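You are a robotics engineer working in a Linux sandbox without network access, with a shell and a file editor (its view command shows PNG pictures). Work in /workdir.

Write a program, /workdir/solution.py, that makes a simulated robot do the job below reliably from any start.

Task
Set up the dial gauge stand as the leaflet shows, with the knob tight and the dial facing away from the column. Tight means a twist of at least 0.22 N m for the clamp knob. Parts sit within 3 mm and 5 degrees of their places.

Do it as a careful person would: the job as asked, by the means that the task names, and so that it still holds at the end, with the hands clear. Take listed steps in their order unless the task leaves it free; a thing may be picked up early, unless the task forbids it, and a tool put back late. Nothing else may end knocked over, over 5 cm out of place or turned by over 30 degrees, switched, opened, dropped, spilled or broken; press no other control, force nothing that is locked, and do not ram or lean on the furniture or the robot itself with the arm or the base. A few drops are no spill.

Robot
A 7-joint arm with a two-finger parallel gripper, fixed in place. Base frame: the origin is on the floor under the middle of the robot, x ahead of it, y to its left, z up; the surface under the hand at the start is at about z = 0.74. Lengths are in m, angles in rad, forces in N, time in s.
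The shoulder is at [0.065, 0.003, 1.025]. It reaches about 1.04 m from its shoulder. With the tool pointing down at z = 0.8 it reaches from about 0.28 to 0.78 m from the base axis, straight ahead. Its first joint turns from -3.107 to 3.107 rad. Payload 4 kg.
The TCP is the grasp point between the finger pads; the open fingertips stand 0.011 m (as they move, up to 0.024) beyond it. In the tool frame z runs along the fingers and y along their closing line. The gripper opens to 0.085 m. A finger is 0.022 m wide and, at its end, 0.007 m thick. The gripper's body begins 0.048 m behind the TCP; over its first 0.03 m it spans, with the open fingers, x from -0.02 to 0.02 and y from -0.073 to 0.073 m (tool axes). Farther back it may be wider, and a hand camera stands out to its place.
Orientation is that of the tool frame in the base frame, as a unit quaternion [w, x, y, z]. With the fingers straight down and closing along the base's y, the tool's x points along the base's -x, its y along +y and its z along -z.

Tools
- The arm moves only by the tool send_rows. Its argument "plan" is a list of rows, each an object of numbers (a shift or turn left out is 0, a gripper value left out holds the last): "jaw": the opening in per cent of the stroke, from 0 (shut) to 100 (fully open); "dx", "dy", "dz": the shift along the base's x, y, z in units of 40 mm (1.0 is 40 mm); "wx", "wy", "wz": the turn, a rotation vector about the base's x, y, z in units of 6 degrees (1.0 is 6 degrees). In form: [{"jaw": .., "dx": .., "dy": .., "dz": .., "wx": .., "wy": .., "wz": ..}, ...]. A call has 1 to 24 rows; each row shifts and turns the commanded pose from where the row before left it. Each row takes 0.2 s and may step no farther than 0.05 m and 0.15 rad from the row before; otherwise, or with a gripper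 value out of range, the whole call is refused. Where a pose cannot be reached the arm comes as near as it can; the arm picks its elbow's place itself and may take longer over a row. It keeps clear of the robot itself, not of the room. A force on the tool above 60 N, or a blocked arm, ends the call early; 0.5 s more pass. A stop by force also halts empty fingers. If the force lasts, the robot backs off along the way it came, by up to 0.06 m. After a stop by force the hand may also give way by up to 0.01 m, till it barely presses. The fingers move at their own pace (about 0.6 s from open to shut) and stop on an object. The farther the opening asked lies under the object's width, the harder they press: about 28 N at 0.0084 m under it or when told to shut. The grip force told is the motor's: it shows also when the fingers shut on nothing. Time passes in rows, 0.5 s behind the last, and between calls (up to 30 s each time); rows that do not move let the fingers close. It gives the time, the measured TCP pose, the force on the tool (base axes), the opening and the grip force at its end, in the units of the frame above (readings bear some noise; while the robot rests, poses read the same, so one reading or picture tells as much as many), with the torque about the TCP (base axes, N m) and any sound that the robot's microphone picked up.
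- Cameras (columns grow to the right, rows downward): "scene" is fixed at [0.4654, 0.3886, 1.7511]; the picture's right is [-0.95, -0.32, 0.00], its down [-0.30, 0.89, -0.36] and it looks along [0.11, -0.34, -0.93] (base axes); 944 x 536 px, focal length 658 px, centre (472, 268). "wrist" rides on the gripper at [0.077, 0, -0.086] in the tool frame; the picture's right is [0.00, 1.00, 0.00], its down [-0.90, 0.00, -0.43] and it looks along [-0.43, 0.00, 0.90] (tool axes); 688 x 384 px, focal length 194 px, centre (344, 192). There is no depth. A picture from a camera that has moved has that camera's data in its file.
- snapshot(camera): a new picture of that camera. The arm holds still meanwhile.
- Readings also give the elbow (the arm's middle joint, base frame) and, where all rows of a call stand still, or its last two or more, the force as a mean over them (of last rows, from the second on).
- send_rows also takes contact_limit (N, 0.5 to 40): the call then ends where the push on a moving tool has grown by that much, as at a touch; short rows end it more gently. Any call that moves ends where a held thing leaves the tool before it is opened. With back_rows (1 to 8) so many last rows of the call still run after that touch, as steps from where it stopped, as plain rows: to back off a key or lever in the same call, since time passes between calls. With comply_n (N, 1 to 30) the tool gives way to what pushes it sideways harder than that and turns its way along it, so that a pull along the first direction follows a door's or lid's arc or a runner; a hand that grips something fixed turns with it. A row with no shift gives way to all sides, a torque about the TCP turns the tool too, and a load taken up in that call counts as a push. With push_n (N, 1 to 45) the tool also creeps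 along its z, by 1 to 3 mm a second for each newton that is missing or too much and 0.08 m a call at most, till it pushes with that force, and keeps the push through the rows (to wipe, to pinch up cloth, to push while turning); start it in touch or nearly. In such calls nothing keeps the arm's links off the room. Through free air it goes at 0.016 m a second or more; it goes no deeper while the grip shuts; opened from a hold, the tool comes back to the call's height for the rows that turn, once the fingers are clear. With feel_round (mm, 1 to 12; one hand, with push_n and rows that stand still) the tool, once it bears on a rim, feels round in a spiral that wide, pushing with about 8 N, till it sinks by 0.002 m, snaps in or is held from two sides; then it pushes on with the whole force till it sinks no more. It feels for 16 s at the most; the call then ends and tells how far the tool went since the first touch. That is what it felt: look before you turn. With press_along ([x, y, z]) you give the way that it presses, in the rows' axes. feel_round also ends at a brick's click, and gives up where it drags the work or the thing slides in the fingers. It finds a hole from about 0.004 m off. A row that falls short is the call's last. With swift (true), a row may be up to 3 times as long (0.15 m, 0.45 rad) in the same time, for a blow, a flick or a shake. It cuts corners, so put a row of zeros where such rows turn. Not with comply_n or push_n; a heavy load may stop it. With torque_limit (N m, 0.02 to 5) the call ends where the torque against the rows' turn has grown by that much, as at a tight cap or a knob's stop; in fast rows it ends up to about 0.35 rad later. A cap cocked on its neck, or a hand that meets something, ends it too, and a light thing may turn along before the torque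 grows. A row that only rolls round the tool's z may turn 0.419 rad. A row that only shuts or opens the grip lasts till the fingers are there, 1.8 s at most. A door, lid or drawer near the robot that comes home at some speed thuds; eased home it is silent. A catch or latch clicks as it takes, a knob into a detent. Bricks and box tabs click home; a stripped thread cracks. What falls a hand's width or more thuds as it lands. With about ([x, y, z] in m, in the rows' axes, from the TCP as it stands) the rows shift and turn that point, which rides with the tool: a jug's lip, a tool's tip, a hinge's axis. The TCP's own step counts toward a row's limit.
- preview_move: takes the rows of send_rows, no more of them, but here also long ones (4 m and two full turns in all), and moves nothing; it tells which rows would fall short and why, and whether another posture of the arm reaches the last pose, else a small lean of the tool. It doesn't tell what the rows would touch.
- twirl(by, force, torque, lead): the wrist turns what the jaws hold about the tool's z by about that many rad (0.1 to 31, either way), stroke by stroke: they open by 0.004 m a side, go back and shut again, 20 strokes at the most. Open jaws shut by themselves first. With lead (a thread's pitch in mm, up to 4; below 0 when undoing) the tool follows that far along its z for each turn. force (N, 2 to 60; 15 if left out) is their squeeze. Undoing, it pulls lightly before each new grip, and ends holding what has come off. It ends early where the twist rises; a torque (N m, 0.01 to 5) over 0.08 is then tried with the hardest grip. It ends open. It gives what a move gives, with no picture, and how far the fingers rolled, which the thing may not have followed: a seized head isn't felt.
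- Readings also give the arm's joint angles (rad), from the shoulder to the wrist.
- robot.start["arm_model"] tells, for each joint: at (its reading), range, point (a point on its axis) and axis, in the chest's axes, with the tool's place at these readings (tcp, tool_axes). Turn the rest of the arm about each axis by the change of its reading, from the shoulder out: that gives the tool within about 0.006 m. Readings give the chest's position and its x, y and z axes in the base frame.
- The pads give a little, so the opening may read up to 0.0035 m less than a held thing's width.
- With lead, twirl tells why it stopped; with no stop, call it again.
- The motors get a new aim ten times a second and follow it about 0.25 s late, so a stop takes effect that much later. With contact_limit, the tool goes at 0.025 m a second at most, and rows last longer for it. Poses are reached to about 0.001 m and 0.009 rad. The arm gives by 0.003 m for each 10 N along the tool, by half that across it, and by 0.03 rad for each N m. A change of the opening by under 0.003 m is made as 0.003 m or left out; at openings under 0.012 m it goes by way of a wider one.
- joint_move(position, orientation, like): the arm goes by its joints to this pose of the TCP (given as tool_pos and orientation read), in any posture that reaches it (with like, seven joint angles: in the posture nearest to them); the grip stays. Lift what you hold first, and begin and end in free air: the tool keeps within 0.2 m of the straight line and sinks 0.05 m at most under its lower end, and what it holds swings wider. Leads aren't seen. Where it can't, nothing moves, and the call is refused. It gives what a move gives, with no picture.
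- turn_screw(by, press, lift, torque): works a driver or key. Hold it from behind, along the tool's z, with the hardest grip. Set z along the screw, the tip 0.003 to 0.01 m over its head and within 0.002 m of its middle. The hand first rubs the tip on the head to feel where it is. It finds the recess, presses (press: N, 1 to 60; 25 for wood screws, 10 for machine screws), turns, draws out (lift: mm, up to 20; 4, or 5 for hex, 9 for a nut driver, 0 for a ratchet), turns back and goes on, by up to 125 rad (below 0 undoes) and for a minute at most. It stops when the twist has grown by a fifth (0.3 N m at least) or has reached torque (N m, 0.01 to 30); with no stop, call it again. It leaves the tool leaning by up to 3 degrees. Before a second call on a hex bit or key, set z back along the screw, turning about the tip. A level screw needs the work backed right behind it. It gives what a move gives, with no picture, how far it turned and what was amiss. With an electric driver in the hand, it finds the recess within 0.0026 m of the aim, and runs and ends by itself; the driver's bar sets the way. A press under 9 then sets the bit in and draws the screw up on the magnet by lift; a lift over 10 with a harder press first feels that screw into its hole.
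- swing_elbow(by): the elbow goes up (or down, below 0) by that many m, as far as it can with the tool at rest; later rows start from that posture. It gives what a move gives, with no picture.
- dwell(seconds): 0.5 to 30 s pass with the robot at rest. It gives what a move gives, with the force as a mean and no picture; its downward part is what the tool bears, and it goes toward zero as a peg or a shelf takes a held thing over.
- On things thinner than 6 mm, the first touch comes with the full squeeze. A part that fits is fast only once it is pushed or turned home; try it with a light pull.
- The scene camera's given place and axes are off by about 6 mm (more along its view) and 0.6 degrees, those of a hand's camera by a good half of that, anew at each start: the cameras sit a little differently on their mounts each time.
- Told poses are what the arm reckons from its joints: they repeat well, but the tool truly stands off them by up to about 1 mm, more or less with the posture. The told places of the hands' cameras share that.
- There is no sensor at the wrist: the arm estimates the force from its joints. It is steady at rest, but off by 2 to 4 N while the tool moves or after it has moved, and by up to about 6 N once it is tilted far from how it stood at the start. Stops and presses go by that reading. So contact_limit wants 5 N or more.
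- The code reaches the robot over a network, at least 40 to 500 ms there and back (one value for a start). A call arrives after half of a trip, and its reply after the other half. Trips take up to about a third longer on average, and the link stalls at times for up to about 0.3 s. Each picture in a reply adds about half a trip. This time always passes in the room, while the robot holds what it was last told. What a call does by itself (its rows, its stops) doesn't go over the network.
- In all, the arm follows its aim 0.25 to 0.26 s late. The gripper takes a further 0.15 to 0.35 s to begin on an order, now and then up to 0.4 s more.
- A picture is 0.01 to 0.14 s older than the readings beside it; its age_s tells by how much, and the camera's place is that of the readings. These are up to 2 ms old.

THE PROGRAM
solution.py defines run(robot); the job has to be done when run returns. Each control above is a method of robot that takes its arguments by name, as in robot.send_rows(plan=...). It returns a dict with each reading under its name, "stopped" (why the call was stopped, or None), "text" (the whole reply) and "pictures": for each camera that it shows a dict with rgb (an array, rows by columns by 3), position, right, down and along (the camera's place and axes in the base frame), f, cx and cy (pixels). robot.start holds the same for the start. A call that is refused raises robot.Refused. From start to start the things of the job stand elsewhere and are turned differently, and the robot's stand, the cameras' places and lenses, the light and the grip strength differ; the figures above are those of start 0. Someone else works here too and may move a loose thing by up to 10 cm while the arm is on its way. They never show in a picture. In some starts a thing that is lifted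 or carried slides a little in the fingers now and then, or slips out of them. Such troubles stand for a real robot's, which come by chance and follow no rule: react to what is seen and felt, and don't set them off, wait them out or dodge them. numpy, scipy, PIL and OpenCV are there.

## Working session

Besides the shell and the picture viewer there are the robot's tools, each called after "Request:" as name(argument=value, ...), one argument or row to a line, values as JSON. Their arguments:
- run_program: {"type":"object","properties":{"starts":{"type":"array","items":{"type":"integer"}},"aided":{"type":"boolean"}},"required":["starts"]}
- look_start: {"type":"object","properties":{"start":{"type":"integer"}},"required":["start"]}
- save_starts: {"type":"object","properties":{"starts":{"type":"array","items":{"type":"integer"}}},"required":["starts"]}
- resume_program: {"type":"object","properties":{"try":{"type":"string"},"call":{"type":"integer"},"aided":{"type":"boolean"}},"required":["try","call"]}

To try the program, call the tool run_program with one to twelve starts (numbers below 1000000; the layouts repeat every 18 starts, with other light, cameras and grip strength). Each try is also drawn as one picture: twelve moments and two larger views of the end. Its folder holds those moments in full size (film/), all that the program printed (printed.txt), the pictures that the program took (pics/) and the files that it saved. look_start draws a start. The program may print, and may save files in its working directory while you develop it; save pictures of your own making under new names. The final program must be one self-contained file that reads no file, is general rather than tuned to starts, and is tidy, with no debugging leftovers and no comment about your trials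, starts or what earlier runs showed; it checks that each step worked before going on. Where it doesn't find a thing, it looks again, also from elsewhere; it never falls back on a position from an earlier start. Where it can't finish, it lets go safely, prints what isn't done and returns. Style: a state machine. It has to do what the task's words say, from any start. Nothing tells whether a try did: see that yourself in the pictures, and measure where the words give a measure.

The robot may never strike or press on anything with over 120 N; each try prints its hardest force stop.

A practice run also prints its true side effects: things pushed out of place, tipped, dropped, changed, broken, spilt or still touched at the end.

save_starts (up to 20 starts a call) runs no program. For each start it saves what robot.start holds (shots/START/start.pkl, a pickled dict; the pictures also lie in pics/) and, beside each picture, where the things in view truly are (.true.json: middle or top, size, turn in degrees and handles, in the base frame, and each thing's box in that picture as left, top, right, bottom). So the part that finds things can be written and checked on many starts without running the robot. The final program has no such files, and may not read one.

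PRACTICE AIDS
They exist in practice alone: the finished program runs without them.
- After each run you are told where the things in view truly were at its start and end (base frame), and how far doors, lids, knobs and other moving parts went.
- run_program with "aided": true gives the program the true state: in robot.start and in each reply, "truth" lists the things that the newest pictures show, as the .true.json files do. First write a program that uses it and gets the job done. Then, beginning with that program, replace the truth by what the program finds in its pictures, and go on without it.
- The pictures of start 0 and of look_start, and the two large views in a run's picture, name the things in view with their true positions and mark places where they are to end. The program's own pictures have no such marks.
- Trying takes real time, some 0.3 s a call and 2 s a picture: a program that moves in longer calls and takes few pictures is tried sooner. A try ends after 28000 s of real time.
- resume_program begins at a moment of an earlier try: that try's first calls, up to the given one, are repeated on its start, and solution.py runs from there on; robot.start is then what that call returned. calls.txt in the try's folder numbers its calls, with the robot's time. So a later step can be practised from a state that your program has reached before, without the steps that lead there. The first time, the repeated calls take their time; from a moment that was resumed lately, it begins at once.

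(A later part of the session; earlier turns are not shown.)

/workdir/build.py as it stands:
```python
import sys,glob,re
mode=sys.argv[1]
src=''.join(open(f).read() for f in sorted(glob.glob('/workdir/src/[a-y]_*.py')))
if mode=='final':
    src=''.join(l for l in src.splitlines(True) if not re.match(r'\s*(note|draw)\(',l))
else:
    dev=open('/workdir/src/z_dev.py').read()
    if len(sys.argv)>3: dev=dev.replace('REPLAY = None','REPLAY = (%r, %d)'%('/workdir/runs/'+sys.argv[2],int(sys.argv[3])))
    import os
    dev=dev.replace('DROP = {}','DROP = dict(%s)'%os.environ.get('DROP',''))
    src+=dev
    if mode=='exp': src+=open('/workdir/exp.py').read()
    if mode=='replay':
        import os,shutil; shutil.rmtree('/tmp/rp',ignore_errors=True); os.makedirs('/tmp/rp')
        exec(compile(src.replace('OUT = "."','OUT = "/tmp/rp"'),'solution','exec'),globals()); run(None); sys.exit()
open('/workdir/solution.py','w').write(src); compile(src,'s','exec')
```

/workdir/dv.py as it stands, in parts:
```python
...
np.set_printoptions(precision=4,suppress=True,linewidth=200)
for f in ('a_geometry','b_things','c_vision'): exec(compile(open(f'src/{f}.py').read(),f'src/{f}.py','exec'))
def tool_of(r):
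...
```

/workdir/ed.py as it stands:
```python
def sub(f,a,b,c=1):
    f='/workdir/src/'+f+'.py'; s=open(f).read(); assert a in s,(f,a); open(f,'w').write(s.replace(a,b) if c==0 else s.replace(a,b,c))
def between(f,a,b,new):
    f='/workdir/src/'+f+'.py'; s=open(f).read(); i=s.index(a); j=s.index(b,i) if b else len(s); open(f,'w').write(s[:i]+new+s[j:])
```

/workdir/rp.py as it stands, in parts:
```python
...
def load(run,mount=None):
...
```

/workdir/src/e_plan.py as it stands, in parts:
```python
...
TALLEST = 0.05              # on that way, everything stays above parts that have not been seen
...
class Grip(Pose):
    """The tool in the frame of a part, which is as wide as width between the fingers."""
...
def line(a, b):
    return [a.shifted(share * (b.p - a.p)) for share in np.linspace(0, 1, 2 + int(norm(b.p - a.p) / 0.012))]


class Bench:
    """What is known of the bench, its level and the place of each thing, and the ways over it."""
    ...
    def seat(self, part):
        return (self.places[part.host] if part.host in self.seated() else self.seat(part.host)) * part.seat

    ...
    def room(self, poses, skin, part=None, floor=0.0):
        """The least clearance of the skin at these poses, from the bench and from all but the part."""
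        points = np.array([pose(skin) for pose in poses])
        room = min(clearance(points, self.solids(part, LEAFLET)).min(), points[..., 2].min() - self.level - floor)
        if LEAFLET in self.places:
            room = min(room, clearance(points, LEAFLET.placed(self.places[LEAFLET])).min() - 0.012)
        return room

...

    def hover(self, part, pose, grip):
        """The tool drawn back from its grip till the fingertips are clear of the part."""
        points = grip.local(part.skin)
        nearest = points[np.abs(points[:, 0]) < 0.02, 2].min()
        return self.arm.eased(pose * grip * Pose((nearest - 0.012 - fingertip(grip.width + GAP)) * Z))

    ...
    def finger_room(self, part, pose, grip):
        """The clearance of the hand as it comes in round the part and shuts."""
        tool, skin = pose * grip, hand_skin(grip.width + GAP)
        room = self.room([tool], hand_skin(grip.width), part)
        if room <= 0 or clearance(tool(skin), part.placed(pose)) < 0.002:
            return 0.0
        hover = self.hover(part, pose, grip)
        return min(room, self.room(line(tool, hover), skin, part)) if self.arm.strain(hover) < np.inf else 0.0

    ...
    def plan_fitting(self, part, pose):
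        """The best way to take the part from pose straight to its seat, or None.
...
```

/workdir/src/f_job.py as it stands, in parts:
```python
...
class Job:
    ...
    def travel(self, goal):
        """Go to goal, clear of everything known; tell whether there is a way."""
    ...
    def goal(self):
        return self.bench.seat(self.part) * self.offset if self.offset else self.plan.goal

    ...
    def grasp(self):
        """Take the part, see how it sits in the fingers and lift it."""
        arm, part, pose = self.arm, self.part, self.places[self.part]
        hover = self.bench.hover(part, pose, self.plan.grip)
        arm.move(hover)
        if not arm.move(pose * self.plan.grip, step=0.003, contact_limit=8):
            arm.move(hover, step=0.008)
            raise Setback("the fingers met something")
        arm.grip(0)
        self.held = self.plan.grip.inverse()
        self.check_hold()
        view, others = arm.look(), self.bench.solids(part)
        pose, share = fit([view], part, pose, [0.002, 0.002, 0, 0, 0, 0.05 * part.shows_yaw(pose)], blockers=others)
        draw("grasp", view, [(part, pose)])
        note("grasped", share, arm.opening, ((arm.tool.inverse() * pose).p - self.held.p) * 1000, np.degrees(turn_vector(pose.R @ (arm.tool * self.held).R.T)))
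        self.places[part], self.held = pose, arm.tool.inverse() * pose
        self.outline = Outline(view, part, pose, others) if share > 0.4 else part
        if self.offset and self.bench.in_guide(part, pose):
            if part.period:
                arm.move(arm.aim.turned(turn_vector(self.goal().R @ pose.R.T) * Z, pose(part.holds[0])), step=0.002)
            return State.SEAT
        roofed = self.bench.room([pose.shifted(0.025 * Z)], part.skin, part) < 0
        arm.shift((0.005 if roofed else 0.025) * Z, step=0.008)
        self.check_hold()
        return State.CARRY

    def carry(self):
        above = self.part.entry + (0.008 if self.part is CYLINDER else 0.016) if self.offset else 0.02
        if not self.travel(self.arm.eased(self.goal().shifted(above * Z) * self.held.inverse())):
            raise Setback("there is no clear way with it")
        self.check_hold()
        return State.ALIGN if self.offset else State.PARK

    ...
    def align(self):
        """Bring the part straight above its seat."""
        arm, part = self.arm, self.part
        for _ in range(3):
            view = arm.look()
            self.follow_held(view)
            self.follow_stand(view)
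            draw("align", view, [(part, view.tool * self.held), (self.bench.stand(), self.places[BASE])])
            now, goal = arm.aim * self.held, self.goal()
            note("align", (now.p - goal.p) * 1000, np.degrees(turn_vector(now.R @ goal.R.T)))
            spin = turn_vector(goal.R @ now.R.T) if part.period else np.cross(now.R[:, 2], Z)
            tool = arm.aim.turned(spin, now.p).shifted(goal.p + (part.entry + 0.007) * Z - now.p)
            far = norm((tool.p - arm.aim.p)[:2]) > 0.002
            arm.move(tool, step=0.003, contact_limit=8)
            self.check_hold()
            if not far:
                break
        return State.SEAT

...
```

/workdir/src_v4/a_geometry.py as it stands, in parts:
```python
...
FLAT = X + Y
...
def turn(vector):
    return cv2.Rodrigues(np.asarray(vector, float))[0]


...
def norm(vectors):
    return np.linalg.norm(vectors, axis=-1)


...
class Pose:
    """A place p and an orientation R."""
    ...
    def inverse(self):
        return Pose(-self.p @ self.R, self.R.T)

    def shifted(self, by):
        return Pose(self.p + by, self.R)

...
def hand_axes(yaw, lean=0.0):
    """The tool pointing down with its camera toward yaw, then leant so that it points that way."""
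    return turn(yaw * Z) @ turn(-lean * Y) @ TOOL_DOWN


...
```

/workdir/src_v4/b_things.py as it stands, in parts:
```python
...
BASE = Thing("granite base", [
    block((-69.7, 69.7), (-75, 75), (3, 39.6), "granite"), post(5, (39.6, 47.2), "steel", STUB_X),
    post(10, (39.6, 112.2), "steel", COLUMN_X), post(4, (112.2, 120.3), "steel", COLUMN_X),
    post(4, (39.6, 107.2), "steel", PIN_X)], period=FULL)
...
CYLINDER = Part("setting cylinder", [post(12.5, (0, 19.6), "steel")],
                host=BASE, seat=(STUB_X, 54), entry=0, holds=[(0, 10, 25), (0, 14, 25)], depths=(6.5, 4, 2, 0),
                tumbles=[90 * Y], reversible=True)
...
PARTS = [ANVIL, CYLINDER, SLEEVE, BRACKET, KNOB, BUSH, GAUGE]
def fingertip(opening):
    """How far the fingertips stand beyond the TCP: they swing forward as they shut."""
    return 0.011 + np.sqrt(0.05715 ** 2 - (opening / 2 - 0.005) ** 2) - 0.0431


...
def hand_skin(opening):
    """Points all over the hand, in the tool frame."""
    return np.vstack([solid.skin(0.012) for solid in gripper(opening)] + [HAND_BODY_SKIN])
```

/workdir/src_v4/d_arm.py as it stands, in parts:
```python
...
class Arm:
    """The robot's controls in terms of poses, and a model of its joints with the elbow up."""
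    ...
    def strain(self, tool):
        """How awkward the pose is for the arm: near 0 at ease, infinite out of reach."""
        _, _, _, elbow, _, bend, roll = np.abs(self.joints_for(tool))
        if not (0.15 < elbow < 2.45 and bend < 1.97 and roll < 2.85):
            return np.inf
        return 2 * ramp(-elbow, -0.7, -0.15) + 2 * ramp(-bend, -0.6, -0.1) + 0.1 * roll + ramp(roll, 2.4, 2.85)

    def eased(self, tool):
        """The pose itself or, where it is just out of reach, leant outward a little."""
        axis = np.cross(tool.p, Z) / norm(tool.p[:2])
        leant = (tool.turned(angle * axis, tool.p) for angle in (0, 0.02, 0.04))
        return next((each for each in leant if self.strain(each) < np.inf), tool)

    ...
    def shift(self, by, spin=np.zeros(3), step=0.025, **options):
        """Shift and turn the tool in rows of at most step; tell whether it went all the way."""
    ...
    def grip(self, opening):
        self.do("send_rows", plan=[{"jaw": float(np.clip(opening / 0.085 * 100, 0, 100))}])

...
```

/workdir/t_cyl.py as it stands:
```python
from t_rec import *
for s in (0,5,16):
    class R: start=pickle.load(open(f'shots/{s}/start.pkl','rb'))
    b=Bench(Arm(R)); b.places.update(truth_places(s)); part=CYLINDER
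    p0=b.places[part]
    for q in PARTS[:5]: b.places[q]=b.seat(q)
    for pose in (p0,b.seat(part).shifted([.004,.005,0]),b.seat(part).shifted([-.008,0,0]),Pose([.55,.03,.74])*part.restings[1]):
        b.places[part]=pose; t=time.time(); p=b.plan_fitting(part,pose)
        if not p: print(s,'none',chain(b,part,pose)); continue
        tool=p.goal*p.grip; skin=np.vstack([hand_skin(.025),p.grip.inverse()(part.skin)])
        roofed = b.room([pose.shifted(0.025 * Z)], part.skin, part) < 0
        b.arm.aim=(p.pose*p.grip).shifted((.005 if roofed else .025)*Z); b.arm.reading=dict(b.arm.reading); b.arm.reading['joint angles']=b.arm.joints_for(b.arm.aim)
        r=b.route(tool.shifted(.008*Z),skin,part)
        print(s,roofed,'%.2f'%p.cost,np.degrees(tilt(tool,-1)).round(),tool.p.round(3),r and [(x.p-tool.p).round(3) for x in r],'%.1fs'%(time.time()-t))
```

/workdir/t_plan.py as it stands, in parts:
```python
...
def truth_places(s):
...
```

```bash
cd /workdir && cat > /tmp/t.py <<'EOF'
import sys; sys.path.insert(0,'/workdir')
from t_rec import *
class R: start=pickle.load(open(f'shots/0/start.pkl','rb'))
b=Bench(Arm(R)); b.places.update(truth_places(0)); part=CYLINDER
for q in PARTS[:5]: b.places[q]=b.seat(q)
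pose=b.seat(part).shifted([-.008,0,0]); b.places[part]=pose;p=b.plan_fitting(part,pose)
tool=(p.goal*p.grip).shifted(.008*Z); skin=np.vstack([hand_skin(.025),p.grip.inverse()(part.skin)])
print(b.room([p.goal*p.grip],hand_skin(.025),part),b.room([tool],skin,part),tool.R.round(2))
inward = -tool.p * FLAT / norm(tool.p[:2])
for up in (0,.012,.02,.035):
  for back in (.04,.07,.12):
    out=tool.shifted(up*Z+back*inward); print(up,back,b.arm.strain(out),b.room([out],skin,part,TALLEST),b.room(line(tool,out),skin,part))
EOF
python /tmp/t.py
```

```text
0.0020505154776141767 -0.0011994845223857985 [[ 0.5   0.    0.87]
 [ 0.   -1.    0.  ]
 [ 0.87  0.   -0.5 ]]
0 0.04 0.00458519464687954 0.01053269060307669 -0.0011994845223857985
0 0.07 inf 0.012000000000000052 -0.0011994845223857985
0 0.12 inf 0.012000000000000052 -0.0011994845223857985
0.012 0.04 0.003446492071618114 0.011530363059860382 -0.0011994845223857985
0.012 0.07 inf 0.024000000000000063 -0.0011994845223857985
0.012 0.12 inf 0.024000000000000063 -0.0011994845223857985
0.02 0.04 0.002631904356300907 0.011530363059860382 -0.0016994845223858544
0.02 0.07 inf 0.03200000000000007 -0.0011994845223857985
0.02 0.12 inf 0.03200000000000007 -0.0011994845223857985
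0.035 0.04 0.0009750977468285634 0.011530363059860382 -0.005699484522385858
0.035 0.07 inf 0.04123368997621574 -0.0016994845223858544
0.035 0.12 inf 0.04700000000000008 -0.0011994845223857985
```

```bash
cd /workdir && cat > /tmp/e4.py <<'EOF'
import sys; sys.path.insert(0,'/workdir')
from ed import *
sub('f_job','''        above = self.part.entry + (0.008 if self.part is CYLINDER else 0.016) if self.offset else 0.02
        if not self.travel(self.arm.eased(self.goal().shifted(above * Z) * self.held.inverse())):''','''        off = self.bench.way_off(self.part, self.goal(), self.part.entry + 0.016 if self.offset else 0.02)
        if not self.travel(self.arm.eased(self.goal().shifted(off) * self.held.inverse())):''')
sub('f_job','''        roofed = self.bench.room([pose.shifted(0.025 * Z)], part.skin, part) < 0
        arm.shift((0.005 if roofed else 0.025) * Z, step=0.008)
''','''        arm.shift(self.bench.way_off(part, pose, 0.025), step=0.008)
''')
sub('e_plan','''    def hover(self''','''    def way_off(self, part, pose, height):
        """The shift that takes the part off its place: straight up or, from under the bracket, forward."""
        roofed = part is CYLINDER and self.room([pose.shifted(0.025 * Z)], part.skin, part) < 0
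        return 0.008 * Z - 0.04 * self.places[BASE].R[:, 0] if roofed else height * Z

    def hover(self''')
sub('e_plan','room = self.room([tool], hand_skin(grip.width), part)','room = self.room([tool, tool.shifted(0.008 * Z)], hand_skin(grip.width), part)')
EOF
python /tmp/e4.py; python - <<'EOF'
s=open('/workdir/t_cyl.py').read()
s=s.replace("(.005 if roofed else .025)*Z","b.way_off(part,pose,.025)").replace("tool.shifted(.008*Z)","tool.shifted(b.way_off(part,p.goal,.016))")
open('/workdir/t_cyl.py','w').write(s)
EOF
python t_cyl.py; python t_plan.py
```

```text
Still running in the background as job /tmp/bash_jobs.1000/945831ef9305 (pid 6415).
```

```bash
cat /tmp/bash_jobs.1000/945831ef9305/stdout /tmp/bash_jobs.1000/945831ef9305/stderr; top -bn1 | head -12
```

```text
top - 09:59:55 up  5:59,  0 users,  load average: 1.00, 1.06, 1.46
Tasks: 82 total, 2 running, 80 sleep, 0 d-sleep, 0 stopped, 0 zombie
%Cpu(s): 48.8 us,  2.4 sy,  0.0 ni, 48.8 id,  0.0 wa,  0.0 hi,  0.0 si,  0.0 st 
MiB Mem :   3984.7 total,   3583.8 free,    386.9 used,    240.2 buff/cache     
MiB Swap:      0.0 total,      0.0 free,      0.0 used.   3597.9 avail Mem 

  PID USER      PR  NI    VIRT    RES    SHR S  %CPU  %MEM     TIME+ COMMAND
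 6420 agent     20   0  477636  89552  44844 R  98.9   2.2   9:45.55 python3.13
 3512 root      20   0       0      0      0 I   4.9   0.0   0:00.13 kworker/u+
    1 root      10 -10   67028  14036  10036 S   0.0   0.3   1:14.66 process_a+
    2 root      20   0       0      0      0 S   0.0   0.0   0:00.01 kthreadd
    3 root      20   0       0      0      0 S   0.0   0.0   0:00.00 pool_work+
```

```bash
kill -- -$(cat /tmp/bash_jobs.1000/945831ef9305/pid); cd /workdir && cat > /tmp/t.py <<'EOF'
import sys; sys.path.insert(0,'/workdir')
from t_rec import *
class R: start=pickle.load(open(f'shots/0/start.pkl','rb'))
b=Bench(Arm(R)); b.places.update(truth_places(0)); part=CYLINDER
for q in PARTS[:5]: b.places[q]=b.seat(q)
seat=b.seat(part)
for yaw in (0,.5,1,1.6):
 for lean in (45,52.5,60,67.5,75):
  out=[]
  for hold in (0,1):
   for depth in (6.5e-3,2e-3,0):
    axes=hand_axes(0,np.radians(lean)); g=Grip(Pose(part.holds[hold]-(fingertip(.025)-depth)*axes[:,2],axes),.025)
    goal=seat*Pose(R=turn(yaw*Z)); tool=goal*g
    out.append('%5.1f %5.1f %5.1f|'%(1000*b.room([tool],hand_skin(.025),part),1000*b.room([tool.shifted(.008*Z)],hand_skin(.025),part),1000*b.finger_room(part,goal,g)))
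  print(yaw,lean,*out,b.arm.strain(tool),b.arm.strain(b.hover(part,goal,g)),b.arm.strain(tool.shifted([-.04,0,.02])))
EOF
python /tmp/t.py
```

```text
0 45  -3.7  -3.7   0.0|  -3.7  -5.2   0.0|  -3.1  -3.8   0.0|  -3.7  -5.5   0.0|  -3.7  -5.2   0.0|  -3.8  -5.4   0.0| 0.4325455602392652 0.4688516314689826 0.3016002405111461
0 52.5  -3.1  -3.1   0.0|   0.5  -1.8   0.0|   1.8  -0.5   0.0|  -3.1  -5.4   0.0|  -1.0  -3.2   0.0|  -0.2  -4.5   0.0| 0.00510231455772547 0.0050309205089860524 0.0035847526942828674
0 60  -2.0  -0.7   0.0|   0.2   1.3   0.2|   1.2   0.8   0.8|   1.3  -2.5   0.0|   1.7  -2.2   0.0|   3.1  -3.2   0.0| 0.0010930161185297917 0.0022749835991976593 0.003716442173087071
0 67.5  -1.9   1.2   0.0|  -0.2   3.1   0.0|   0.6   2.4   0.6|   2.1   0.0   0.0|   3.8  -0.9   0.0|   4.6  -1.6   0.0| 0.005959958661526758 0.008279748192818202 0.010040729192643035
0 75  -1.6   4.2   0.0|  -0.4   4.8   0.0|   0.1   4.3   0.1|   2.4   1.9   1.9|   3.6   0.8   0.8|   4.1   0.3   0.3| 0.010190446665586324 0.013715495881464613 0.016036604227765355
0.5 45  -1.9  -3.4   0.0|   0.0  -1.8   0.0|  -0.1  -1.4   0.0|  -1.9  -3.4   0.0|  -1.8  -3.9   0.0|  -1.2  -5.2   0.0| 0.3668124279668624 0.37936018655747566 0.2594177778068224
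0.5 52.5  -1.9  -1.9   0.0|   0.8  -0.2   0.0|   1.8  -0.5   0.0|   0.7  -1.9   0.0|  -0.2  -3.2   0.0|   0.5  -3.1   0.0| 0.01630235288199044 0.016853009714618564 0.011895199241824604
0.5 60  -2.0  -0.6   0.0|   0.2   1.3   0.2|   1.2   0.8   0.8|   2.0  -0.6   0.0|   1.7  -2.2   0.0|   2.1  -1.8   0.0| 0.00339301732006001 0.002063342287911598 0.0015707583494104383
0.5 67.5  -1.9   1.4   0.0|  -0.2   2.7   0.0|   0.6   2.4   0.6|   2.1   0.7   0.7|   3.8  -0.9   0.0|   4.5  -0.7   0.0| 0.006074023600053594 0.009044089844680742 0.0122432258297807
0.5 75  -1.6   3.9   0.0|  -0.4   4.5   0.0|   0.1   4.3   0.1|   2.4   1.8   1.8|   3.6   0.8   0.8|   4.1   0.5   0.5| 0.013558477075566136 0.017964404424683934 0.021287320376533303
1 45  -3.3  -3.5   0.0|  -0.6  -2.1   0.0|  -0.1  -1.4   0.0|  -3.3  -4.8   0.0|  -2.1  -3.9   0.0|  -1.0  -5.4   0.0| 0.23218795597672948 0.22948595088935153 0.23863933426142803
1 52.5  -1.9  -2.3   0.0|   0.8   0.7   0.7|   2.0  -0.5   0.0|   0.6  -2.3   0.0|   0.7  -3.2   0.0|   2.0  -4.3   0.0| 0.5502690517103166 0.5017662964085632 0.7051037447936735
1 60  -2.0   0.1   0.0|   0.2   1.8   0.2|   1.2   0.8   0.8|   2.0   0.1   0.1|   3.5  -2.2   0.0|   4.8  -2.1   0.0| 0.9189978243942205 0.888057927333332 0.0379442563626274
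1 67.5  -1.9   2.6   0.0|  -0.2   3.1   0.0|   0.6   2.4   0.6|   2.1   0.9   0.9|   3.8  -0.9   0.0|   4.6  -0.1   0.0| 0.033114046827141745 0.03372716672156589 0.02567748530022856
1 75  -1.6   5.5   0.0|  -0.4   4.8   0.0|   0.1   4.6   0.1|   2.4   1.9   1.9|   3.6   0.8   0.8|   4.1   1.8   1.8| 0.024416505307360677 0.02443074057012785 0.01639311460571996
1.6 45  -9.0  -5.7   0.0|  -6.9  -6.7   0.0|  -5.5  -6.4   0.0|  -9.7  -7.5   0.0|  -6.5  -7.8   0.0|  -5.1  -6.4   0.0| 0.22105193841230922 0.21946212144214342 0.2274436746534203
1.6 52.5  -5.5  -5.5   0.0|  -1.9  -4.4   0.0|  -0.3  -2.8   0.0|  -5.5  -6.3   0.0|  -1.9  -4.4   0.0|  -2.2  -4.5   0.0| 0.22803167942884822 0.22624206017506876 0.23538630048269568
1.6 60  -2.0  -1.1   0.0|   0.2  -1.2   0.0|   1.2   0.5   0.5|  -1.1  -4.7   0.0|   1.1  -2.2   0.0|   0.5  -3.2   0.0| 0.23322072487689374 0.23120831385664867 0.27725068060164293
1.6 67.5  -1.9   1.2   0.0|  -0.2   1.6   0.0|   0.6   2.4   0.6|   2.1  -2.6   0.0|   3.8  -0.9   0.0|   4.4  -1.6   0.0| 0.2367075395023723 0.234415685426144 0.3855155494215933
1.6 75  -1.6   3.5   0.0|  -0.4   4.7   0.0|   0.1   4.3  -3.0|   2.4  -0.2   0.0|   3.6   0.8   0.7|   4.1   0.3   0.3| 0.23852259528682948 0.2358512490978018 0.4605403876918922
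```

```bash
cd /workdir && cat > /tmp/e5.py <<'EOF'
import sys; sys.path.insert(0,'/workdir')
from ed import *
sub('e_plan','return 0.008 * Z - 0.04','return 0.004 * Z - 0.04')
sub('e_plan','[tool, tool.shifted(0.008 * Z)]','[tool, tool.shifted(0.003 * Z)]')
sub('b_things','holds=[(0, 10, 25), (0, 14, 25)]','holds=[(0, 10, 25), (0, 13, 25)]')
sub('f_job','shifted(goal.p + (part.entry + 0.007) * Z - now.p)','shifted(goal.p + (part.entry + 0.007 if part.entry else 0.004) * Z - now.p)')
EOF
python /tmp/e5.py; timeout 280 python -u t_cyl.py & timeout 280 python -u t_plan.py; wait
```

```text
0 vil 0.1 l0 j0.0 z2|der 0.4 l8 j-0.1 z6|eve 0.0 l0 j-0.1 z24|ket 0.2 l0 j-2.1 z3 y0|nob 0.1 l0 j-0.1 z6|ush 0.0 l0 j-0.1 z22|uge 3.1 l30 j1.5 z9 y-45 1s
1 vil 0.0 l0 j0.0 z2|der 0.0 l0 j0.0 z3|eve 0.0 l0 j0.1 z24|ket 0.1 l0 j1.4 z3 y0|nob 0.0 l0 j0.2 z6|ush 0.4 l8 j0.0 z24|uge 2.2 l23 j0.7 z7 y-165 1s
2 vil 0.0 l0 j0.0 z2|der 0.8 l8 j-0.0 z6|eve 0.0 l0 j-0.0 z24|ket 0.1 l0 j-0.9 z3 y0|nob 0.0 l0 j0.0 z7|ush 0.0 l0 j-0.0 z22|uge 2.9 l23 j0.4 z7 y45 1s
3 vil 0.0 l0 j-0.0 z2|der 0.0 l0 j0.0 z4|eve 0.0 l0 j0.1 z24|ket 2.1 l0 j-2.8 z3 y0|nobPARK 0.7 l8 j-0.6 z7|ush 0.0 l0 j-0.1 z22|uge 1.6 l0 j0.0 z3 y180 1s
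0 False 2.55 60.0 [0.63 0.09 0.82] [array([0.01, 0.28, 0.02]), array([-0.04,  0.  ,  0.1 ])] 14.6s
4 vil 0.0 l0 j-0.0 z2|der 0.0 l0 j0.1 z4|eve 0.0 l0 j0.0 z24|ket 0.7 l8 j0.6 z6 y0|nobPARK 0.7 l15 j-0.1 z7|ush 0.4 l8 j0.1 z24|ugePARK 4.1 l15 j0.4 z7 y120 15s
5 vil 0.4 l8 j0.1 z4|der 0.4 l8 j0.1 z6|eve 0.0 l0 j-0.0 z24|ket 0.1 l0 j0.6 z3 y0|nob 0.0 l0 j0.1 z6|ush 0.4 l0 j0.1 z22|uge 1.8 l8 j0.7 z5 y180 1s
0 True 5.58 60.0 [0.63 0.09 0.82] [array([-0.03,  0.02,  0.1 ]), array([-0.04,  0.  ,  0.1 ])] 6.4s
6 vil 0.0 l0 j0.1 z2|der 0.7 l15 j0.0 z6|eve 0.0 l0 j0.1 z24|ket 2.0 l23 j0.4 z9 y0|nob 0.0 l0 j0.0 z6|ush 0.0 l0 j-0.0 z22|ugePARK 2.2 l8 j0.1 z5 y135 4s
7 vil 0.0 l0 j0.0 z2|der 0.0 l0 j0.0 z4|eve 0.3 l8 j-0.1 z24|ketPARK 1.7 l30 j0.3 z9 y180|nob 0.0 l0 j-0.0 z6|ush 0.4 l8 j-0.1 z24|uge 1.6 l0 j-0.4 z3 y180 1s
0 True 2.55 60.0 [0.63 0.09 0.82] [array([-0.05, -0.01,  0.1 ]), array([-0.04,  0.  ,  0.1 ])] 5.7s
8 vil 0.0 l0 j-0.1 z2|der 0.9 l15 j-0.4 z6|eve 0.0 l0 j-0.1 z24|ket 0.0 l0 j-0.3 z3 y0|nob 0.0 l0 j-0.1 z6|ush 0.0 l0 j0.0 z22|uge 2.5 l8 j2.4 z5 y-150 2s
0 False 1.83 75.0 [0.63 0.09 0.81] None 0.5s
9 vil 0.0 l0 j0.0 z2|der 0.0 l0 j0.1 z4|eve 0.0 l0 j-0.0 z24|ket 3.8 l38 j-0.1 z9 y180|nob 0.5 l0 j0.1 z6|ush 0.7 l15 j-0.1 z25|uge 2.0 l30 j0.8 z9 y180 1s
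10 vil 0.0 l0 j0.1 z2|der 1.0 l15 j0.1 z6|eve 0.0 l0 j0.1 z24|ket 0.0 l0 j0.4 z3 y0|nob 0.0 l0 j-0.0 z6|ush 0.4 l8 j-0.1 z24|uge 2.0 l30 j-0.9 z9 y180 1s
11 vil 0.2 l0 j-0.0 z2|der 0.0 l0 j-0.1 z4|eve 0.0 l0 j-0.1 z24|ketPARK 1.8 l30 j-2.0 z9 y0|nob 0.8 l0 j-0.1 z6|ush 0.0 l0 j0.1 z22|uge 2.2 l23 j-1.7 z7 y-165 2s
12 vil 0.0 l0 j0.1 z2|der 0.0 l0 j-0.1 z4|eve 0.3 l8 j-0.3 z24|ket 0.0 l0 j-0.4 z3 y0|nob 0.0 l0 j0.0 z6|ush 0.0 l0 j-0.0 z22|ugePARK 2.8 l15 j-0.1 z5 y135 8s
13 vil 0.0 l0 j-0.1 z2|der 0.0 l0 j-0.1 z4|eve 0.1 l0 j-0.1 z24|ket 0.1 l0 j-0.1 z3 y0|nob 0.0 l0 j0.4 z6|ush 0.4 l8 j0.1 z24|uge 2.0 l30 j-0.9 z9 y180 1s
5 False 2.55 60.0 [0.63 0.09 0.82] [array([0.06, 0.18, 0.02]), array([-0.04,  0.  ,  0.1 ])] 15.7s
14 vil 0.0 l0 j-0.0 z2|der 1.3 l23 j0.1 z7|eve 0.0 l0 j0.1 z24|ketPARK 1.7 l30 j0.3 z9 y180|nob 0.1 l0 j0.6 z6|ush 0.0 l0 j-0.1 z22|uge 2.1 l0 j-2.4 z3 y-165 2s
15 vil 0.4 l8 j0.0 z4|der 0.0 l0 j0.1 z4|eve 0.0 l0 j0.0 z24|ket 0.2 l0 j-1.5 z3 y0|nob 0.6 l0 j0.1 z6|ush 1.5 l23 j-0.0 z22|uge 1.7 l0 j-1.7 z3 y180 1s
16 vil 1.5 l23 j-0.1 z7|der 0.0 l0 j-0.1 z4|eve 0.3 l8 j0.1 z24|ket 0.5 l8 j-1.1 z6 y0|nob 1.6 l0 j-0.2 z6|ush 0.0 l0 j-0.1 z22|uge 1.7 l0 j1.0 z3 y180 1s
17 vil 0.0 l0 j0.1 z2|der 0.0 l0 j-0.1 z4|eve 0.0 l0 j0.0 z24|ket 3.8 l30 j1.1 z9 y0|nob 0.0 l0 j0.0 z7|ush 0.0 l0 j0.1 z22|uge 1.8 l0 j1.9 z3 y180 1s
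5 True 5.58 60.0 [0.63 0.09 0.82] [array([-0.03,  0.02,  0.1 ]), array([-0.04,  0.  ,  0.1 ])] 7.4s
5 True 2.55 60.0 [0.63 0.09 0.82] [array([-0.05, -0.01,  0.1 ]), array([-0.04,  0.  ,  0.1 ])] 6.8s
5 False 1.83 75.0 [0.63 0.09 0.81] None 0.6s
16 False 2.55 60.0 [0.68 0.09 0.82] [array([-0.11,  0.18,  0.02]), array([-0.08, -0.01,  0.02])] 21.2s
16 True 5.59 60.0 [0.68 0.09 0.82] [array([-0.07,  0.01,  0.02]), array([-0.08, -0.01,  0.02])] 6.2s
16 True 2.55 60.0 [0.68 0.09 0.82] [array([-0.05, -0.01,  0.07]), array([-0.08, -0.01,  0.02])] 5.8s
16 False 1.83 75.0 [0.68 0.09 0.81] [array([-0.17, -0.06,  0.12]), array([-0.04,  0.  ,  0.2 ])] 2.5s
```

```bash
cd /workdir && DROP="gauge=.6,bush=.6,knob=.5,bracket=.4,sleeve=.3,cylinder=.3,anvil=.3" python build.py dev
```

```text
(no output)
```

Request:
run_program(
  starts=[38,40,41,42,43,46,48,49,50,51,52,53],
  aided=true,
)

```text
start 38: the program ran to its end; ended at 1369 s after 393 calls; force stops 0; side effects: none; picture: runs/022_start38/film.png
truly, at the start (base frame, m): grooved anvil middle [0.678, 0.183, 0.747], turned -27.0 degrees; setting cylinder middle [0.79, 0.156, 0.75], turned 85.0 degrees; height sleeve middle [0.55, -0.008, 0.766], turned -138.0 degrees; gauge bracket middle [0.532, 0.168, 0.751], turned -125.0 degrees; flanged bush middle [0.708, -0.13, 0.796], turned -89.0 degrees; dial gauge middle [0.772, -0.295, 0.75], turned 35.0 degrees; clamp knob middle [0.523, -0.161, 0.751], turned 146.0 degrees
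truly, at the end (base frame, m): grooved anvil middle [0.653, -0.01, 0.787], turned -41.0 degrees; setting cylinder middle [0.654, -0.01, 0.804], turned 70.0 degrees; gauge bracket middle [0.694, -0.01, 0.843], turned -90.0 degrees; flanged bush middle [0.695, -0.094, 0.773], turned -92.0 degrees; dial gauge middle [0.772, -0.295, 0.75], turned 35.0 degrees; clamp knob middle [0.713, -0.01, 0.865], turned 42.0 degrees; granite stand base middle [0.685, -0.01, 0.8], turned -90.0 degrees; gauge rest middle [0.708, -0.16, 0.767], turned -89.0 degrees
Not done: flanged bush, dial gauge. Last trouble: the arm was stopped on its way.

start 40: the program ran to its end; ended at 2841 s after 583 calls; force stops 0; side effects: none; picture: runs/022_start40/film.png
truly, at the start (base frame, m): grooved anvil middle [0.608, 0.263, 0.747], turned -126.0 degrees; setting cylinder middle [0.57, 0.2, 0.75], turned -65.0 degrees; height sleeve middle [0.556, -0.098, 0.766], turned -24.0 degrees; gauge bracket middle [0.744, 0.257, 0.751], turned -41.0 degrees; flanged bush middle [0.755, -0.109, 0.796], turned -79.0 degrees; dial gauge middle [0.581, 0.03, 0.75], turned -15.0 degrees; clamp knob middle [0.8, 0.093, 0.751], turned -147.0 degrees; granite stand base middle [0.685, 0.04, 0.8], turned -90.0 degrees
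truly, at the end (base frame, m): grooved anvil middle [0.653, 0.04, 0.787], turned -156.0 degrees; setting cylinder middle [0.655, 0.04, 0.804], turned -80.0 degrees; gauge bracket middle [0.694, 0.04, 0.843], turned -90.0 degrees; flanged bush middle [0.717, -0.049, 0.75], turned -43.0 degrees; dial gauge middle [0.581, 0.03, 0.75], turned -15.0 degrees; clamp knob middle [0.713, 0.04, 0.865], turned 138.0 degrees; granite stand base middle [0.685, 0.04, 0.8], turned -90.0 degrees; gauge rest middle [0.761, -0.138, 0.767], turned -79.0 degrees
Not done: setting cylinder, flanged bush, dial gauge. Last trouble: the arm was stopped on its way.

start 41: the program ran to its end; ended at 1784 s after 512 calls; force stops 0; side effects: none; picture: runs/022_start41/film.png
truly, at the start (base frame, m): grooved anvil middle [0.701, 0.345, 0.747], turned 94.0 degrees; setting cylinder middle [0.709, 0.285, 0.75], turned 118.0 degrees; height sleeve middle [0.514, 0.098, 0.766], turned -48.0 degrees; gauge bracket middle [0.616, 0.324, 0.751], turned -22.0 degrees; flanged bush middle [0.741, -0.133, 0.796], turned -64.0 degrees; dial gauge middle [0.635, -0.209, 0.75], turned -61.0 degrees; clamp knob middle [0.551, -0.07, 0.751], turned 118.0 degrees; granite stand base middle [0.685, 0.09, 0.8], turned -90.0 degrees
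truly, at the end (base frame, m): grooved anvil middle [0.653, 0.09, 0.787], turned 41.0 degrees; setting cylinder middle [0.653, 0.09, 0.804], turned 88.0 degrees; height sleeve middle [0.713, 0.09, 0.806], turned 57.0 degrees; gauge bracket middle [0.694, 0.09, 0.843], turned -90.0 degrees; flanged bush middle [0.653, 0.09, 0.848], turned -42.0 degrees; dial gauge middle [0.805, 0.066, 0.75], turned -46.0 degrees; clamp knob middle [0.713, 0.09, 0.865], turned 20.0 degrees; granite stand base middle [0.685, 0.09, 0.8], turned -90.0 degrees; gauge rest middle [0.754, -0.16, 0.767], turned -64.0 degrees
Not done: dial gauge. Last trouble: there is no way to take it.

start 42: the program ran to its end; ended at 1906 s after 427 calls; force stops 0; side effects: gs knob on the floor; picture: runs/022_start42/film.png
truly, at the start (base frame, m): grooved anvil middle [0.537, 0.144, 0.747], turned 96.0 degrees; setting cylinder middle [0.744, 0.304, 0.75], turned -155.0 degrees; height sleeve middle [0.508, 0.063, 0.766], turned 90.0 degrees; gauge bracket middle [0.723, 0.502, 0.751], turned -39.0 degrees; flanged bush middle [0.695, -0.109, 0.796], turned -117.0 degrees; dial gauge middle [0.782, 0.006, 0.75], turned -38.0 degrees; clamp knob middle [0.557, 0.253, 0.751], turned -47.0 degrees; gauge rest middle [0.682, -0.136, 0.767], turned -117.0 degrees
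truly, at the end (base frame, m): grooved anvil middle [0.653, 0.14, 0.787], turned 79.0 degrees; setting cylinder middle [0.654, 0.14, 0.804], turned 175.0 degrees; height sleeve middle [0.713, 0.14, 0.806], turned 78.0 degrees; gauge bracket middle [0.694, 0.14, 0.843], turned -90.0 degrees; flanged bush middle [0.695, -0.109, 0.796], turned -117.0 degrees; dial gauge middle [0.782, 0.006, 0.75], turned -38.0 degrees; gauge rest middle [0.682, -0.136, 0.767], turned -117.0 degrees; granite stand base middle [0.685, 0.14, 0.8], turned -90.0 degrees
Not done: clamp knob, flanged bush, dial gauge. Last trouble: the arm was stopped on its way.

start 43: the program ran to its end; ended at 750 s after 241 calls; force stops 0; side effects: none; picture: runs/022_start43/film.png
truly, at the start (base frame, m): grooved anvil middle [0.635, 0.307, 0.747], turned 44.0 degrees; setting cylinder middle [0.515, 0.44, 0.75], turned 16.0 degrees; height sleeve middle [0.711, 0.306, 0.766], turned 33.0 degrees; gauge bracket middle [0.759, 0.502, 0.751], turned 136.0 degrees; flanged bush middle [0.762, -0.038, 0.796], turned -85.0 degrees; dial gauge middle [0.611, -0.054, 0.75], turned -119.0 degrees; clamp knob middle [0.716, -0.156, 0.751], turned -165.0 degrees; granite stand base middle [0.685, 0.14, 0.8], turned -90.0 degrees; gauge rest middle [0.765, -0.068, 0.767], turned -85.0 degrees
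truly, at the end (base frame, m): grooved anvil middle [0.653, 0.14, 0.787], turned 14.0 degrees; setting cylinder middle [0.654, 0.141, 0.804], turned -29.0 degrees; height sleeve middle [0.713, 0.14, 0.806], turned -13.0 degrees; gauge bracket middle [0.694, 0.141, 0.843], turned -90.0 degrees; flanged bush middle [0.653, 0.141, 0.848], turned -82.0 degrees; dial gauge middle [0.653, 0.141, 0.873], turned -90.0 degrees; clamp knob middle [0.713, 0.14, 0.865], turned 88.0 degrees; granite stand base middle [0.685, 0.14, 0.8], turned -90.0 degrees; gauge rest middle [0.765, -0.068, 0.767], turned -85.0 degrees; gauge stand leaflet middle [0.936, 0.134, 0.873], turned -98.0 degrees
The stand is set up.

start 46: the program ran to its end; ended at 2317 s after 514 calls; force stops 0; side effects: none; picture: runs/022_start46/film.png
truly, at the start (base frame, m): grooved anvil middle [0.524, -0.059, 0.747], turned -137.0 degrees; setting cylinder middle [0.806, 0.226, 0.75], turned 53.0 degrees; height sleeve middle [0.531, 0.068, 0.766], turned 44.0 degrees; gauge bracket middle [0.644, 0.272, 0.751], turned -41.0 degrees; flanged bush middle [0.749, -0.204, 0.796], turned -83.0 degrees; dial gauge middle [0.556, -0.202, 0.75], turned 124.0 degrees; clamp knob middle [0.657, -0.265, 0.751], turned -86.0 degrees; gauge rest middle [0.753, -0.234, 0.767], turned -83.0 degrees; granite stand base middle [0.685, -0.01, 0.8], turned -90.0 degrees
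truly, at the end (base frame, m): grooved anvil middle [0.653, -0.01, 0.787], turned -137.0 degrees; setting cylinder middle [0.653, -0.01, 0.804], turned 80.0 degrees; gauge bracket middle [0.694, -0.01, 0.843], turned -90.0 degrees; flanged bush middle [0.749, -0.204, 0.796], turned -83.0 degrees; dial gauge middle [0.556, -0.202, 0.75], turned 124.0 degrees; clamp knob middle [0.711, -0.068, 0.798], turned -8.0 degrees; granite stand base middle [0.685, -0.01, 0.8], turned -90.0 degrees; gauge rest middle [0.753, -0.234, 0.767], turned -83.0 degrees
Not done: clamp knob, flanged bush, dial gauge. Last trouble: the arm was stopped on its way.

start 48: the program ran to its end; ended at 1676 s after 513 calls; force stops 0; side effects: none; picture: runs/022_start48/film.png
truly, at the start (base frame, m): grooved anvil middle [0.487, 0.177, 0.747], turned 150.0 degrees; setting cylinder middle [0.57, 0.113, 0.75], turned -111.0 degrees; height sleeve middle [0.776, -0.122, 0.766], turned 5.0 degrees; gauge bracket middle [0.663, 0.186, 0.751], turned -94.0 degrees; flanged bush middle [0.683, -0.109, 0.796], turned -115.0 degrees; dial gauge middle [0.754, -0.302, 0.75], turned -72.0 degrees; clamp knob middle [0.551, -0.095, 0.751], turned 125.0 degrees; gauge rest middle [0.67, -0.137, 0.767], turned -115.0 degrees; granite stand base middle [0.685, 0.04, 0.8], turned -90.0 degrees
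truly, at the end (base frame, m): grooved anvil middle [0.653, 0.04, 0.787], turned 35.0 degrees; setting cylinder middle [0.654, 0.04, 0.804], turned -125.0 degrees; height sleeve middle [0.713, 0.04, 0.806], turned 88.0 degrees; gauge bracket middle [0.694, 0.04, 0.843], turned -90.0 degrees; flanged bush middle [0.653, 0.041, 0.848], turned -59.0 degrees; dial gauge middle [0.653, 0.04, 0.873], turned -90.0 degrees; clamp knob middle [0.713, 0.04, 0.865], turned 25.0 degrees; granite stand base middle [0.685, 0.04, 0.8], turned -90.0 degrees; gauge rest middle [0.67, -0.137, 0.767], turned -115.0 degrees; gauge stand leaflet middle [0.934, 0.092, 0.873], turned -94.0 degrees
The stand is set up.

start 49: the program ran to its end; ended at 1097 s after 334 calls; force stops 0; side effects: none; picture: runs/022_start49/film.png
truly, at the start (base frame, m): grooved anvil middle [0.582, 0.154, 0.747], turned 73.0 degrees; setting cylinder middle [0.695, 0.112, 0.75], turned 37.0 degrees; height sleeve middle [0.48, -0.043, 0.766], turned 167.0 degrees; gauge bracket middle [0.691, 0.261, 0.751], turned -71.0 degrees; flanged bush middle [0.727, -0.205, 0.796], turned -89.0 degrees; dial gauge middle [0.541, -0.21, 0.75], turned 126.0 degrees; clamp knob middle [0.546, 0.003, 0.751], turned 81.0 degrees; granite stand base middle [0.685, -0.01, 0.8], turned -90.0 degrees
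truly, at the end (base frame, m): grooved anvil middle [0.653, -0.01, 0.787], turned 58.0 degrees; setting cylinder middle [0.654, -0.01, 0.804], turned -56.0 degrees; height sleeve middle [0.713, -0.01, 0.806], turned 168.0 degrees; gauge bracket middle [0.694, -0.01, 0.843], turned -90.0 degrees; flanged bush middle [0.653, -0.01, 0.848], turned -76.0 degrees; dial gauge middle [0.653, -0.01, 0.873], turned -90.0 degrees; clamp knob middle [0.713, -0.01, 0.865], turned -70.0 degrees; granite stand base middle [0.685, -0.01, 0.8], turned -90.0 degrees; gauge stand leaflet middle [0.931, 0.035, 0.873], turned -91.0 degrees; gauge rest middle [0.728, -0.235, 0.767], turned -89.0 degrees
The stand is set up.

start 50: the program ran to its end; ended at 962 s after 342 calls; force stops 0; side effects: none; picture: runs/022_start50/film.png
truly, at the start (base frame, m): grooved anvil middle [0.489, 0.42, 0.747], turned 164.0 degrees; setting cylinder middle [0.694, 0.481, 0.75], turned -96.0 degrees; height sleeve middle [0.663, 0.313, 0.766], turned -43.0 degrees; gauge bracket middle [0.785, 0.457, 0.751], turned 131.0 degrees; flanged bush middle [0.667, -0.106, 0.796], turned -76.0 degrees; dial gauge middle [0.568, 0.105, 0.75], turned 127.0 degrees; clamp knob middle [0.693, -0.048, 0.751], turned -179.0 degrees; granite stand base middle [0.685, 0.14, 0.8], turned -90.0 degrees; gauge rest middle [0.674, -0.135, 0.767], turned -76.0 degrees; gauge stand leaflet middle [0.924, 0.102, 0.873], turned -79.0 degrees
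truly, at the end (base frame, m): grooved anvil middle [0.653, 0.14, 0.787], turned 125.0 degrees; setting cylinder middle [0.652, 0.14, 0.804], turned -153.0 degrees; height sleeve middle [0.713, 0.14, 0.806], turned -77.0 degrees; gauge bracket middle [0.694, 0.14, 0.843], turned -90.0 degrees; flanged bush middle [0.653, 0.14, 0.848], turned -75.0 degrees; dial gauge middle [0.653, 0.14, 0.873], turned -90.0 degrees; clamp knob middle [0.713, 0.14, 0.865], turned 43.0 degrees; granite stand base middle [0.685, 0.14, 0.8], turned -90.0 degrees; gauge stand leaflet middle [0.924, 0.102, 0.873], turned -79.0 degrees; gauge rest middle [0.674, -0.135, 0.767], turned -76.0 degrees
The stand is set up.

start 51: the program did not end by itself; ended at 620 s after 214 calls; force stops 0; side effects: gs gauge is still touched; picture: runs/022_start51/film.png
truly, at the start (base frame, m): grooved anvil middle [0.775, 0.134, 0.747], turned 13.0 degrees; setting cylinder middle [0.655, -0.03, 0.75], turned 121.0 degrees; height sleeve middle [0.595, -0.015, 0.766], turned 166.0 degrees; gauge bracket middle [0.61, 0.173, 0.751], turned -157.0 degrees; flanged bush middle [0.756, -0.393, 0.796], turned -121.0 degrees; dial gauge middle [0.582, -0.343, 0.75], turned 139.0 degrees; clamp knob middle [0.438, -0.119, 0.751], turned 124.0 degrees
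truly, at the end (base frame, m): grooved anvil middle [0.653, -0.16, 0.787], turned -8.0 degrees; gauge bracket middle [0.694, -0.16, 0.843], turned -90.0 degrees; flanged bush middle [0.653, -0.159, 0.848], turned -91.0 degrees; dial gauge middle [0.651, -0.16, 0.93], turned -90.0 degrees; clamp knob middle [0.713, -0.16, 0.865], turned 16.0 degrees; granite stand base middle [0.685, -0.16, 0.8], turned -90.0 degrees; gauge stand leaflet middle [0.924, -0.173, 0.873], turned -87.0 degrees; gauge rest middle [0.741, -0.419, 0.767], turned -121.0 degrees

start 52: the program ran to its end; ended at 2109 s after 550 calls; force stops 0; side effects: none; picture: runs/022_start52/film.png
truly, at the start (base frame, m): grooved anvil middle [0.783, 0.366, 0.747], turned -126.0 degrees; setting cylinder middle [0.582, 0.291, 0.75], turned -19.0 degrees; height sleeve middle [0.681, 0.241, 0.766], turned 86.0 degrees; gauge bracket middle [0.564, 0.15, 0.751], turned -124.0 degrees; flanged bush middle [0.74, -0.058, 0.796], turned -116.0 degrees; dial gauge middle [0.655, -0.263, 0.75], turned -54.0 degrees; clamp knob middle [0.616, 0.04, 0.751], turned 114.0 degrees
truly, at the end (base frame, m): grooved anvil middle [0.703, 0.09, 0.787], turned 176.0 degrees; setting cylinder middle [0.703, 0.091, 0.804], turned 74.0 degrees; height sleeve middle [0.763, 0.091, 0.806], turned 72.0 degrees; gauge bracket middle [0.744, 0.09, 0.843], turned -90.0 degrees; dial gauge middle [0.704, 0.09, 0.873], turned 133.0 degrees; clamp knob middle [0.763, 0.09, 0.865], turned -2.0 degrees; gauge rest middle [0.726, -0.085, 0.767], turned -116.0 degrees; granite stand base middle [0.735, 0.09, 0.8], turned -90.0 degrees
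Not done: dial gauge. Last trouble: there is no way to take it.

start 53: the program ran to its end; ended at 856 s after 268 calls; force stops 0; side effects: none; picture: runs/022_start53/film.png
truly, at the start (base frame, m): grooved anvil middle [0.658, 0.28, 0.747], turned 104.0 degrees; setting cylinder middle [0.467, 0.386, 0.75], turned -129.0 degrees; height sleeve middle [0.541, 0.26, 0.766], turned -59.0 degrees; gauge bracket middle [0.779, 0.442, 0.751], turned -19.0 degrees; flanged bush middle [0.733, -0.084, 0.796], turned -77.0 degrees; dial gauge middle [0.599, 0.002, 0.75], turned 19.0 degrees; clamp knob middle [0.684, -0.017, 0.751], turned -106.0 degrees; gauge rest middle [0.74, -0.114, 0.767], turned -77.0 degrees; granite stand base middle [0.685, 0.14, 0.8], turned -90.0 degrees
truly, at the end (base frame, m): grooved anvil middle [0.653, 0.14, 0.787], turned 74.0 degrees; setting cylinder middle [0.653, 0.14, 0.804], turned -174.0 degrees; height sleeve middle [0.713, 0.14, 0.806], turned -89.0 degrees; gauge bracket middle [0.694, 0.14, 0.843], turned -90.0 degrees; flanged bush middle [0.653, 0.14, 0.848], turned -75.0 degrees; dial gauge middle [0.653, 0.14, 0.873], turned -90.0 degrees; clamp knob middle [0.713, 0.14, 0.865], turned -135.0 degrees; granite stand base middle [0.685, 0.14, 0.8], turned -90.0 degrees; gauge stand leaflet middle [0.934, 0.086, 0.873], turned -99.0 degrees; gauge rest middle [0.74, -0.114, 0.767], turned -77.0 degrees
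The stand is set up.
```

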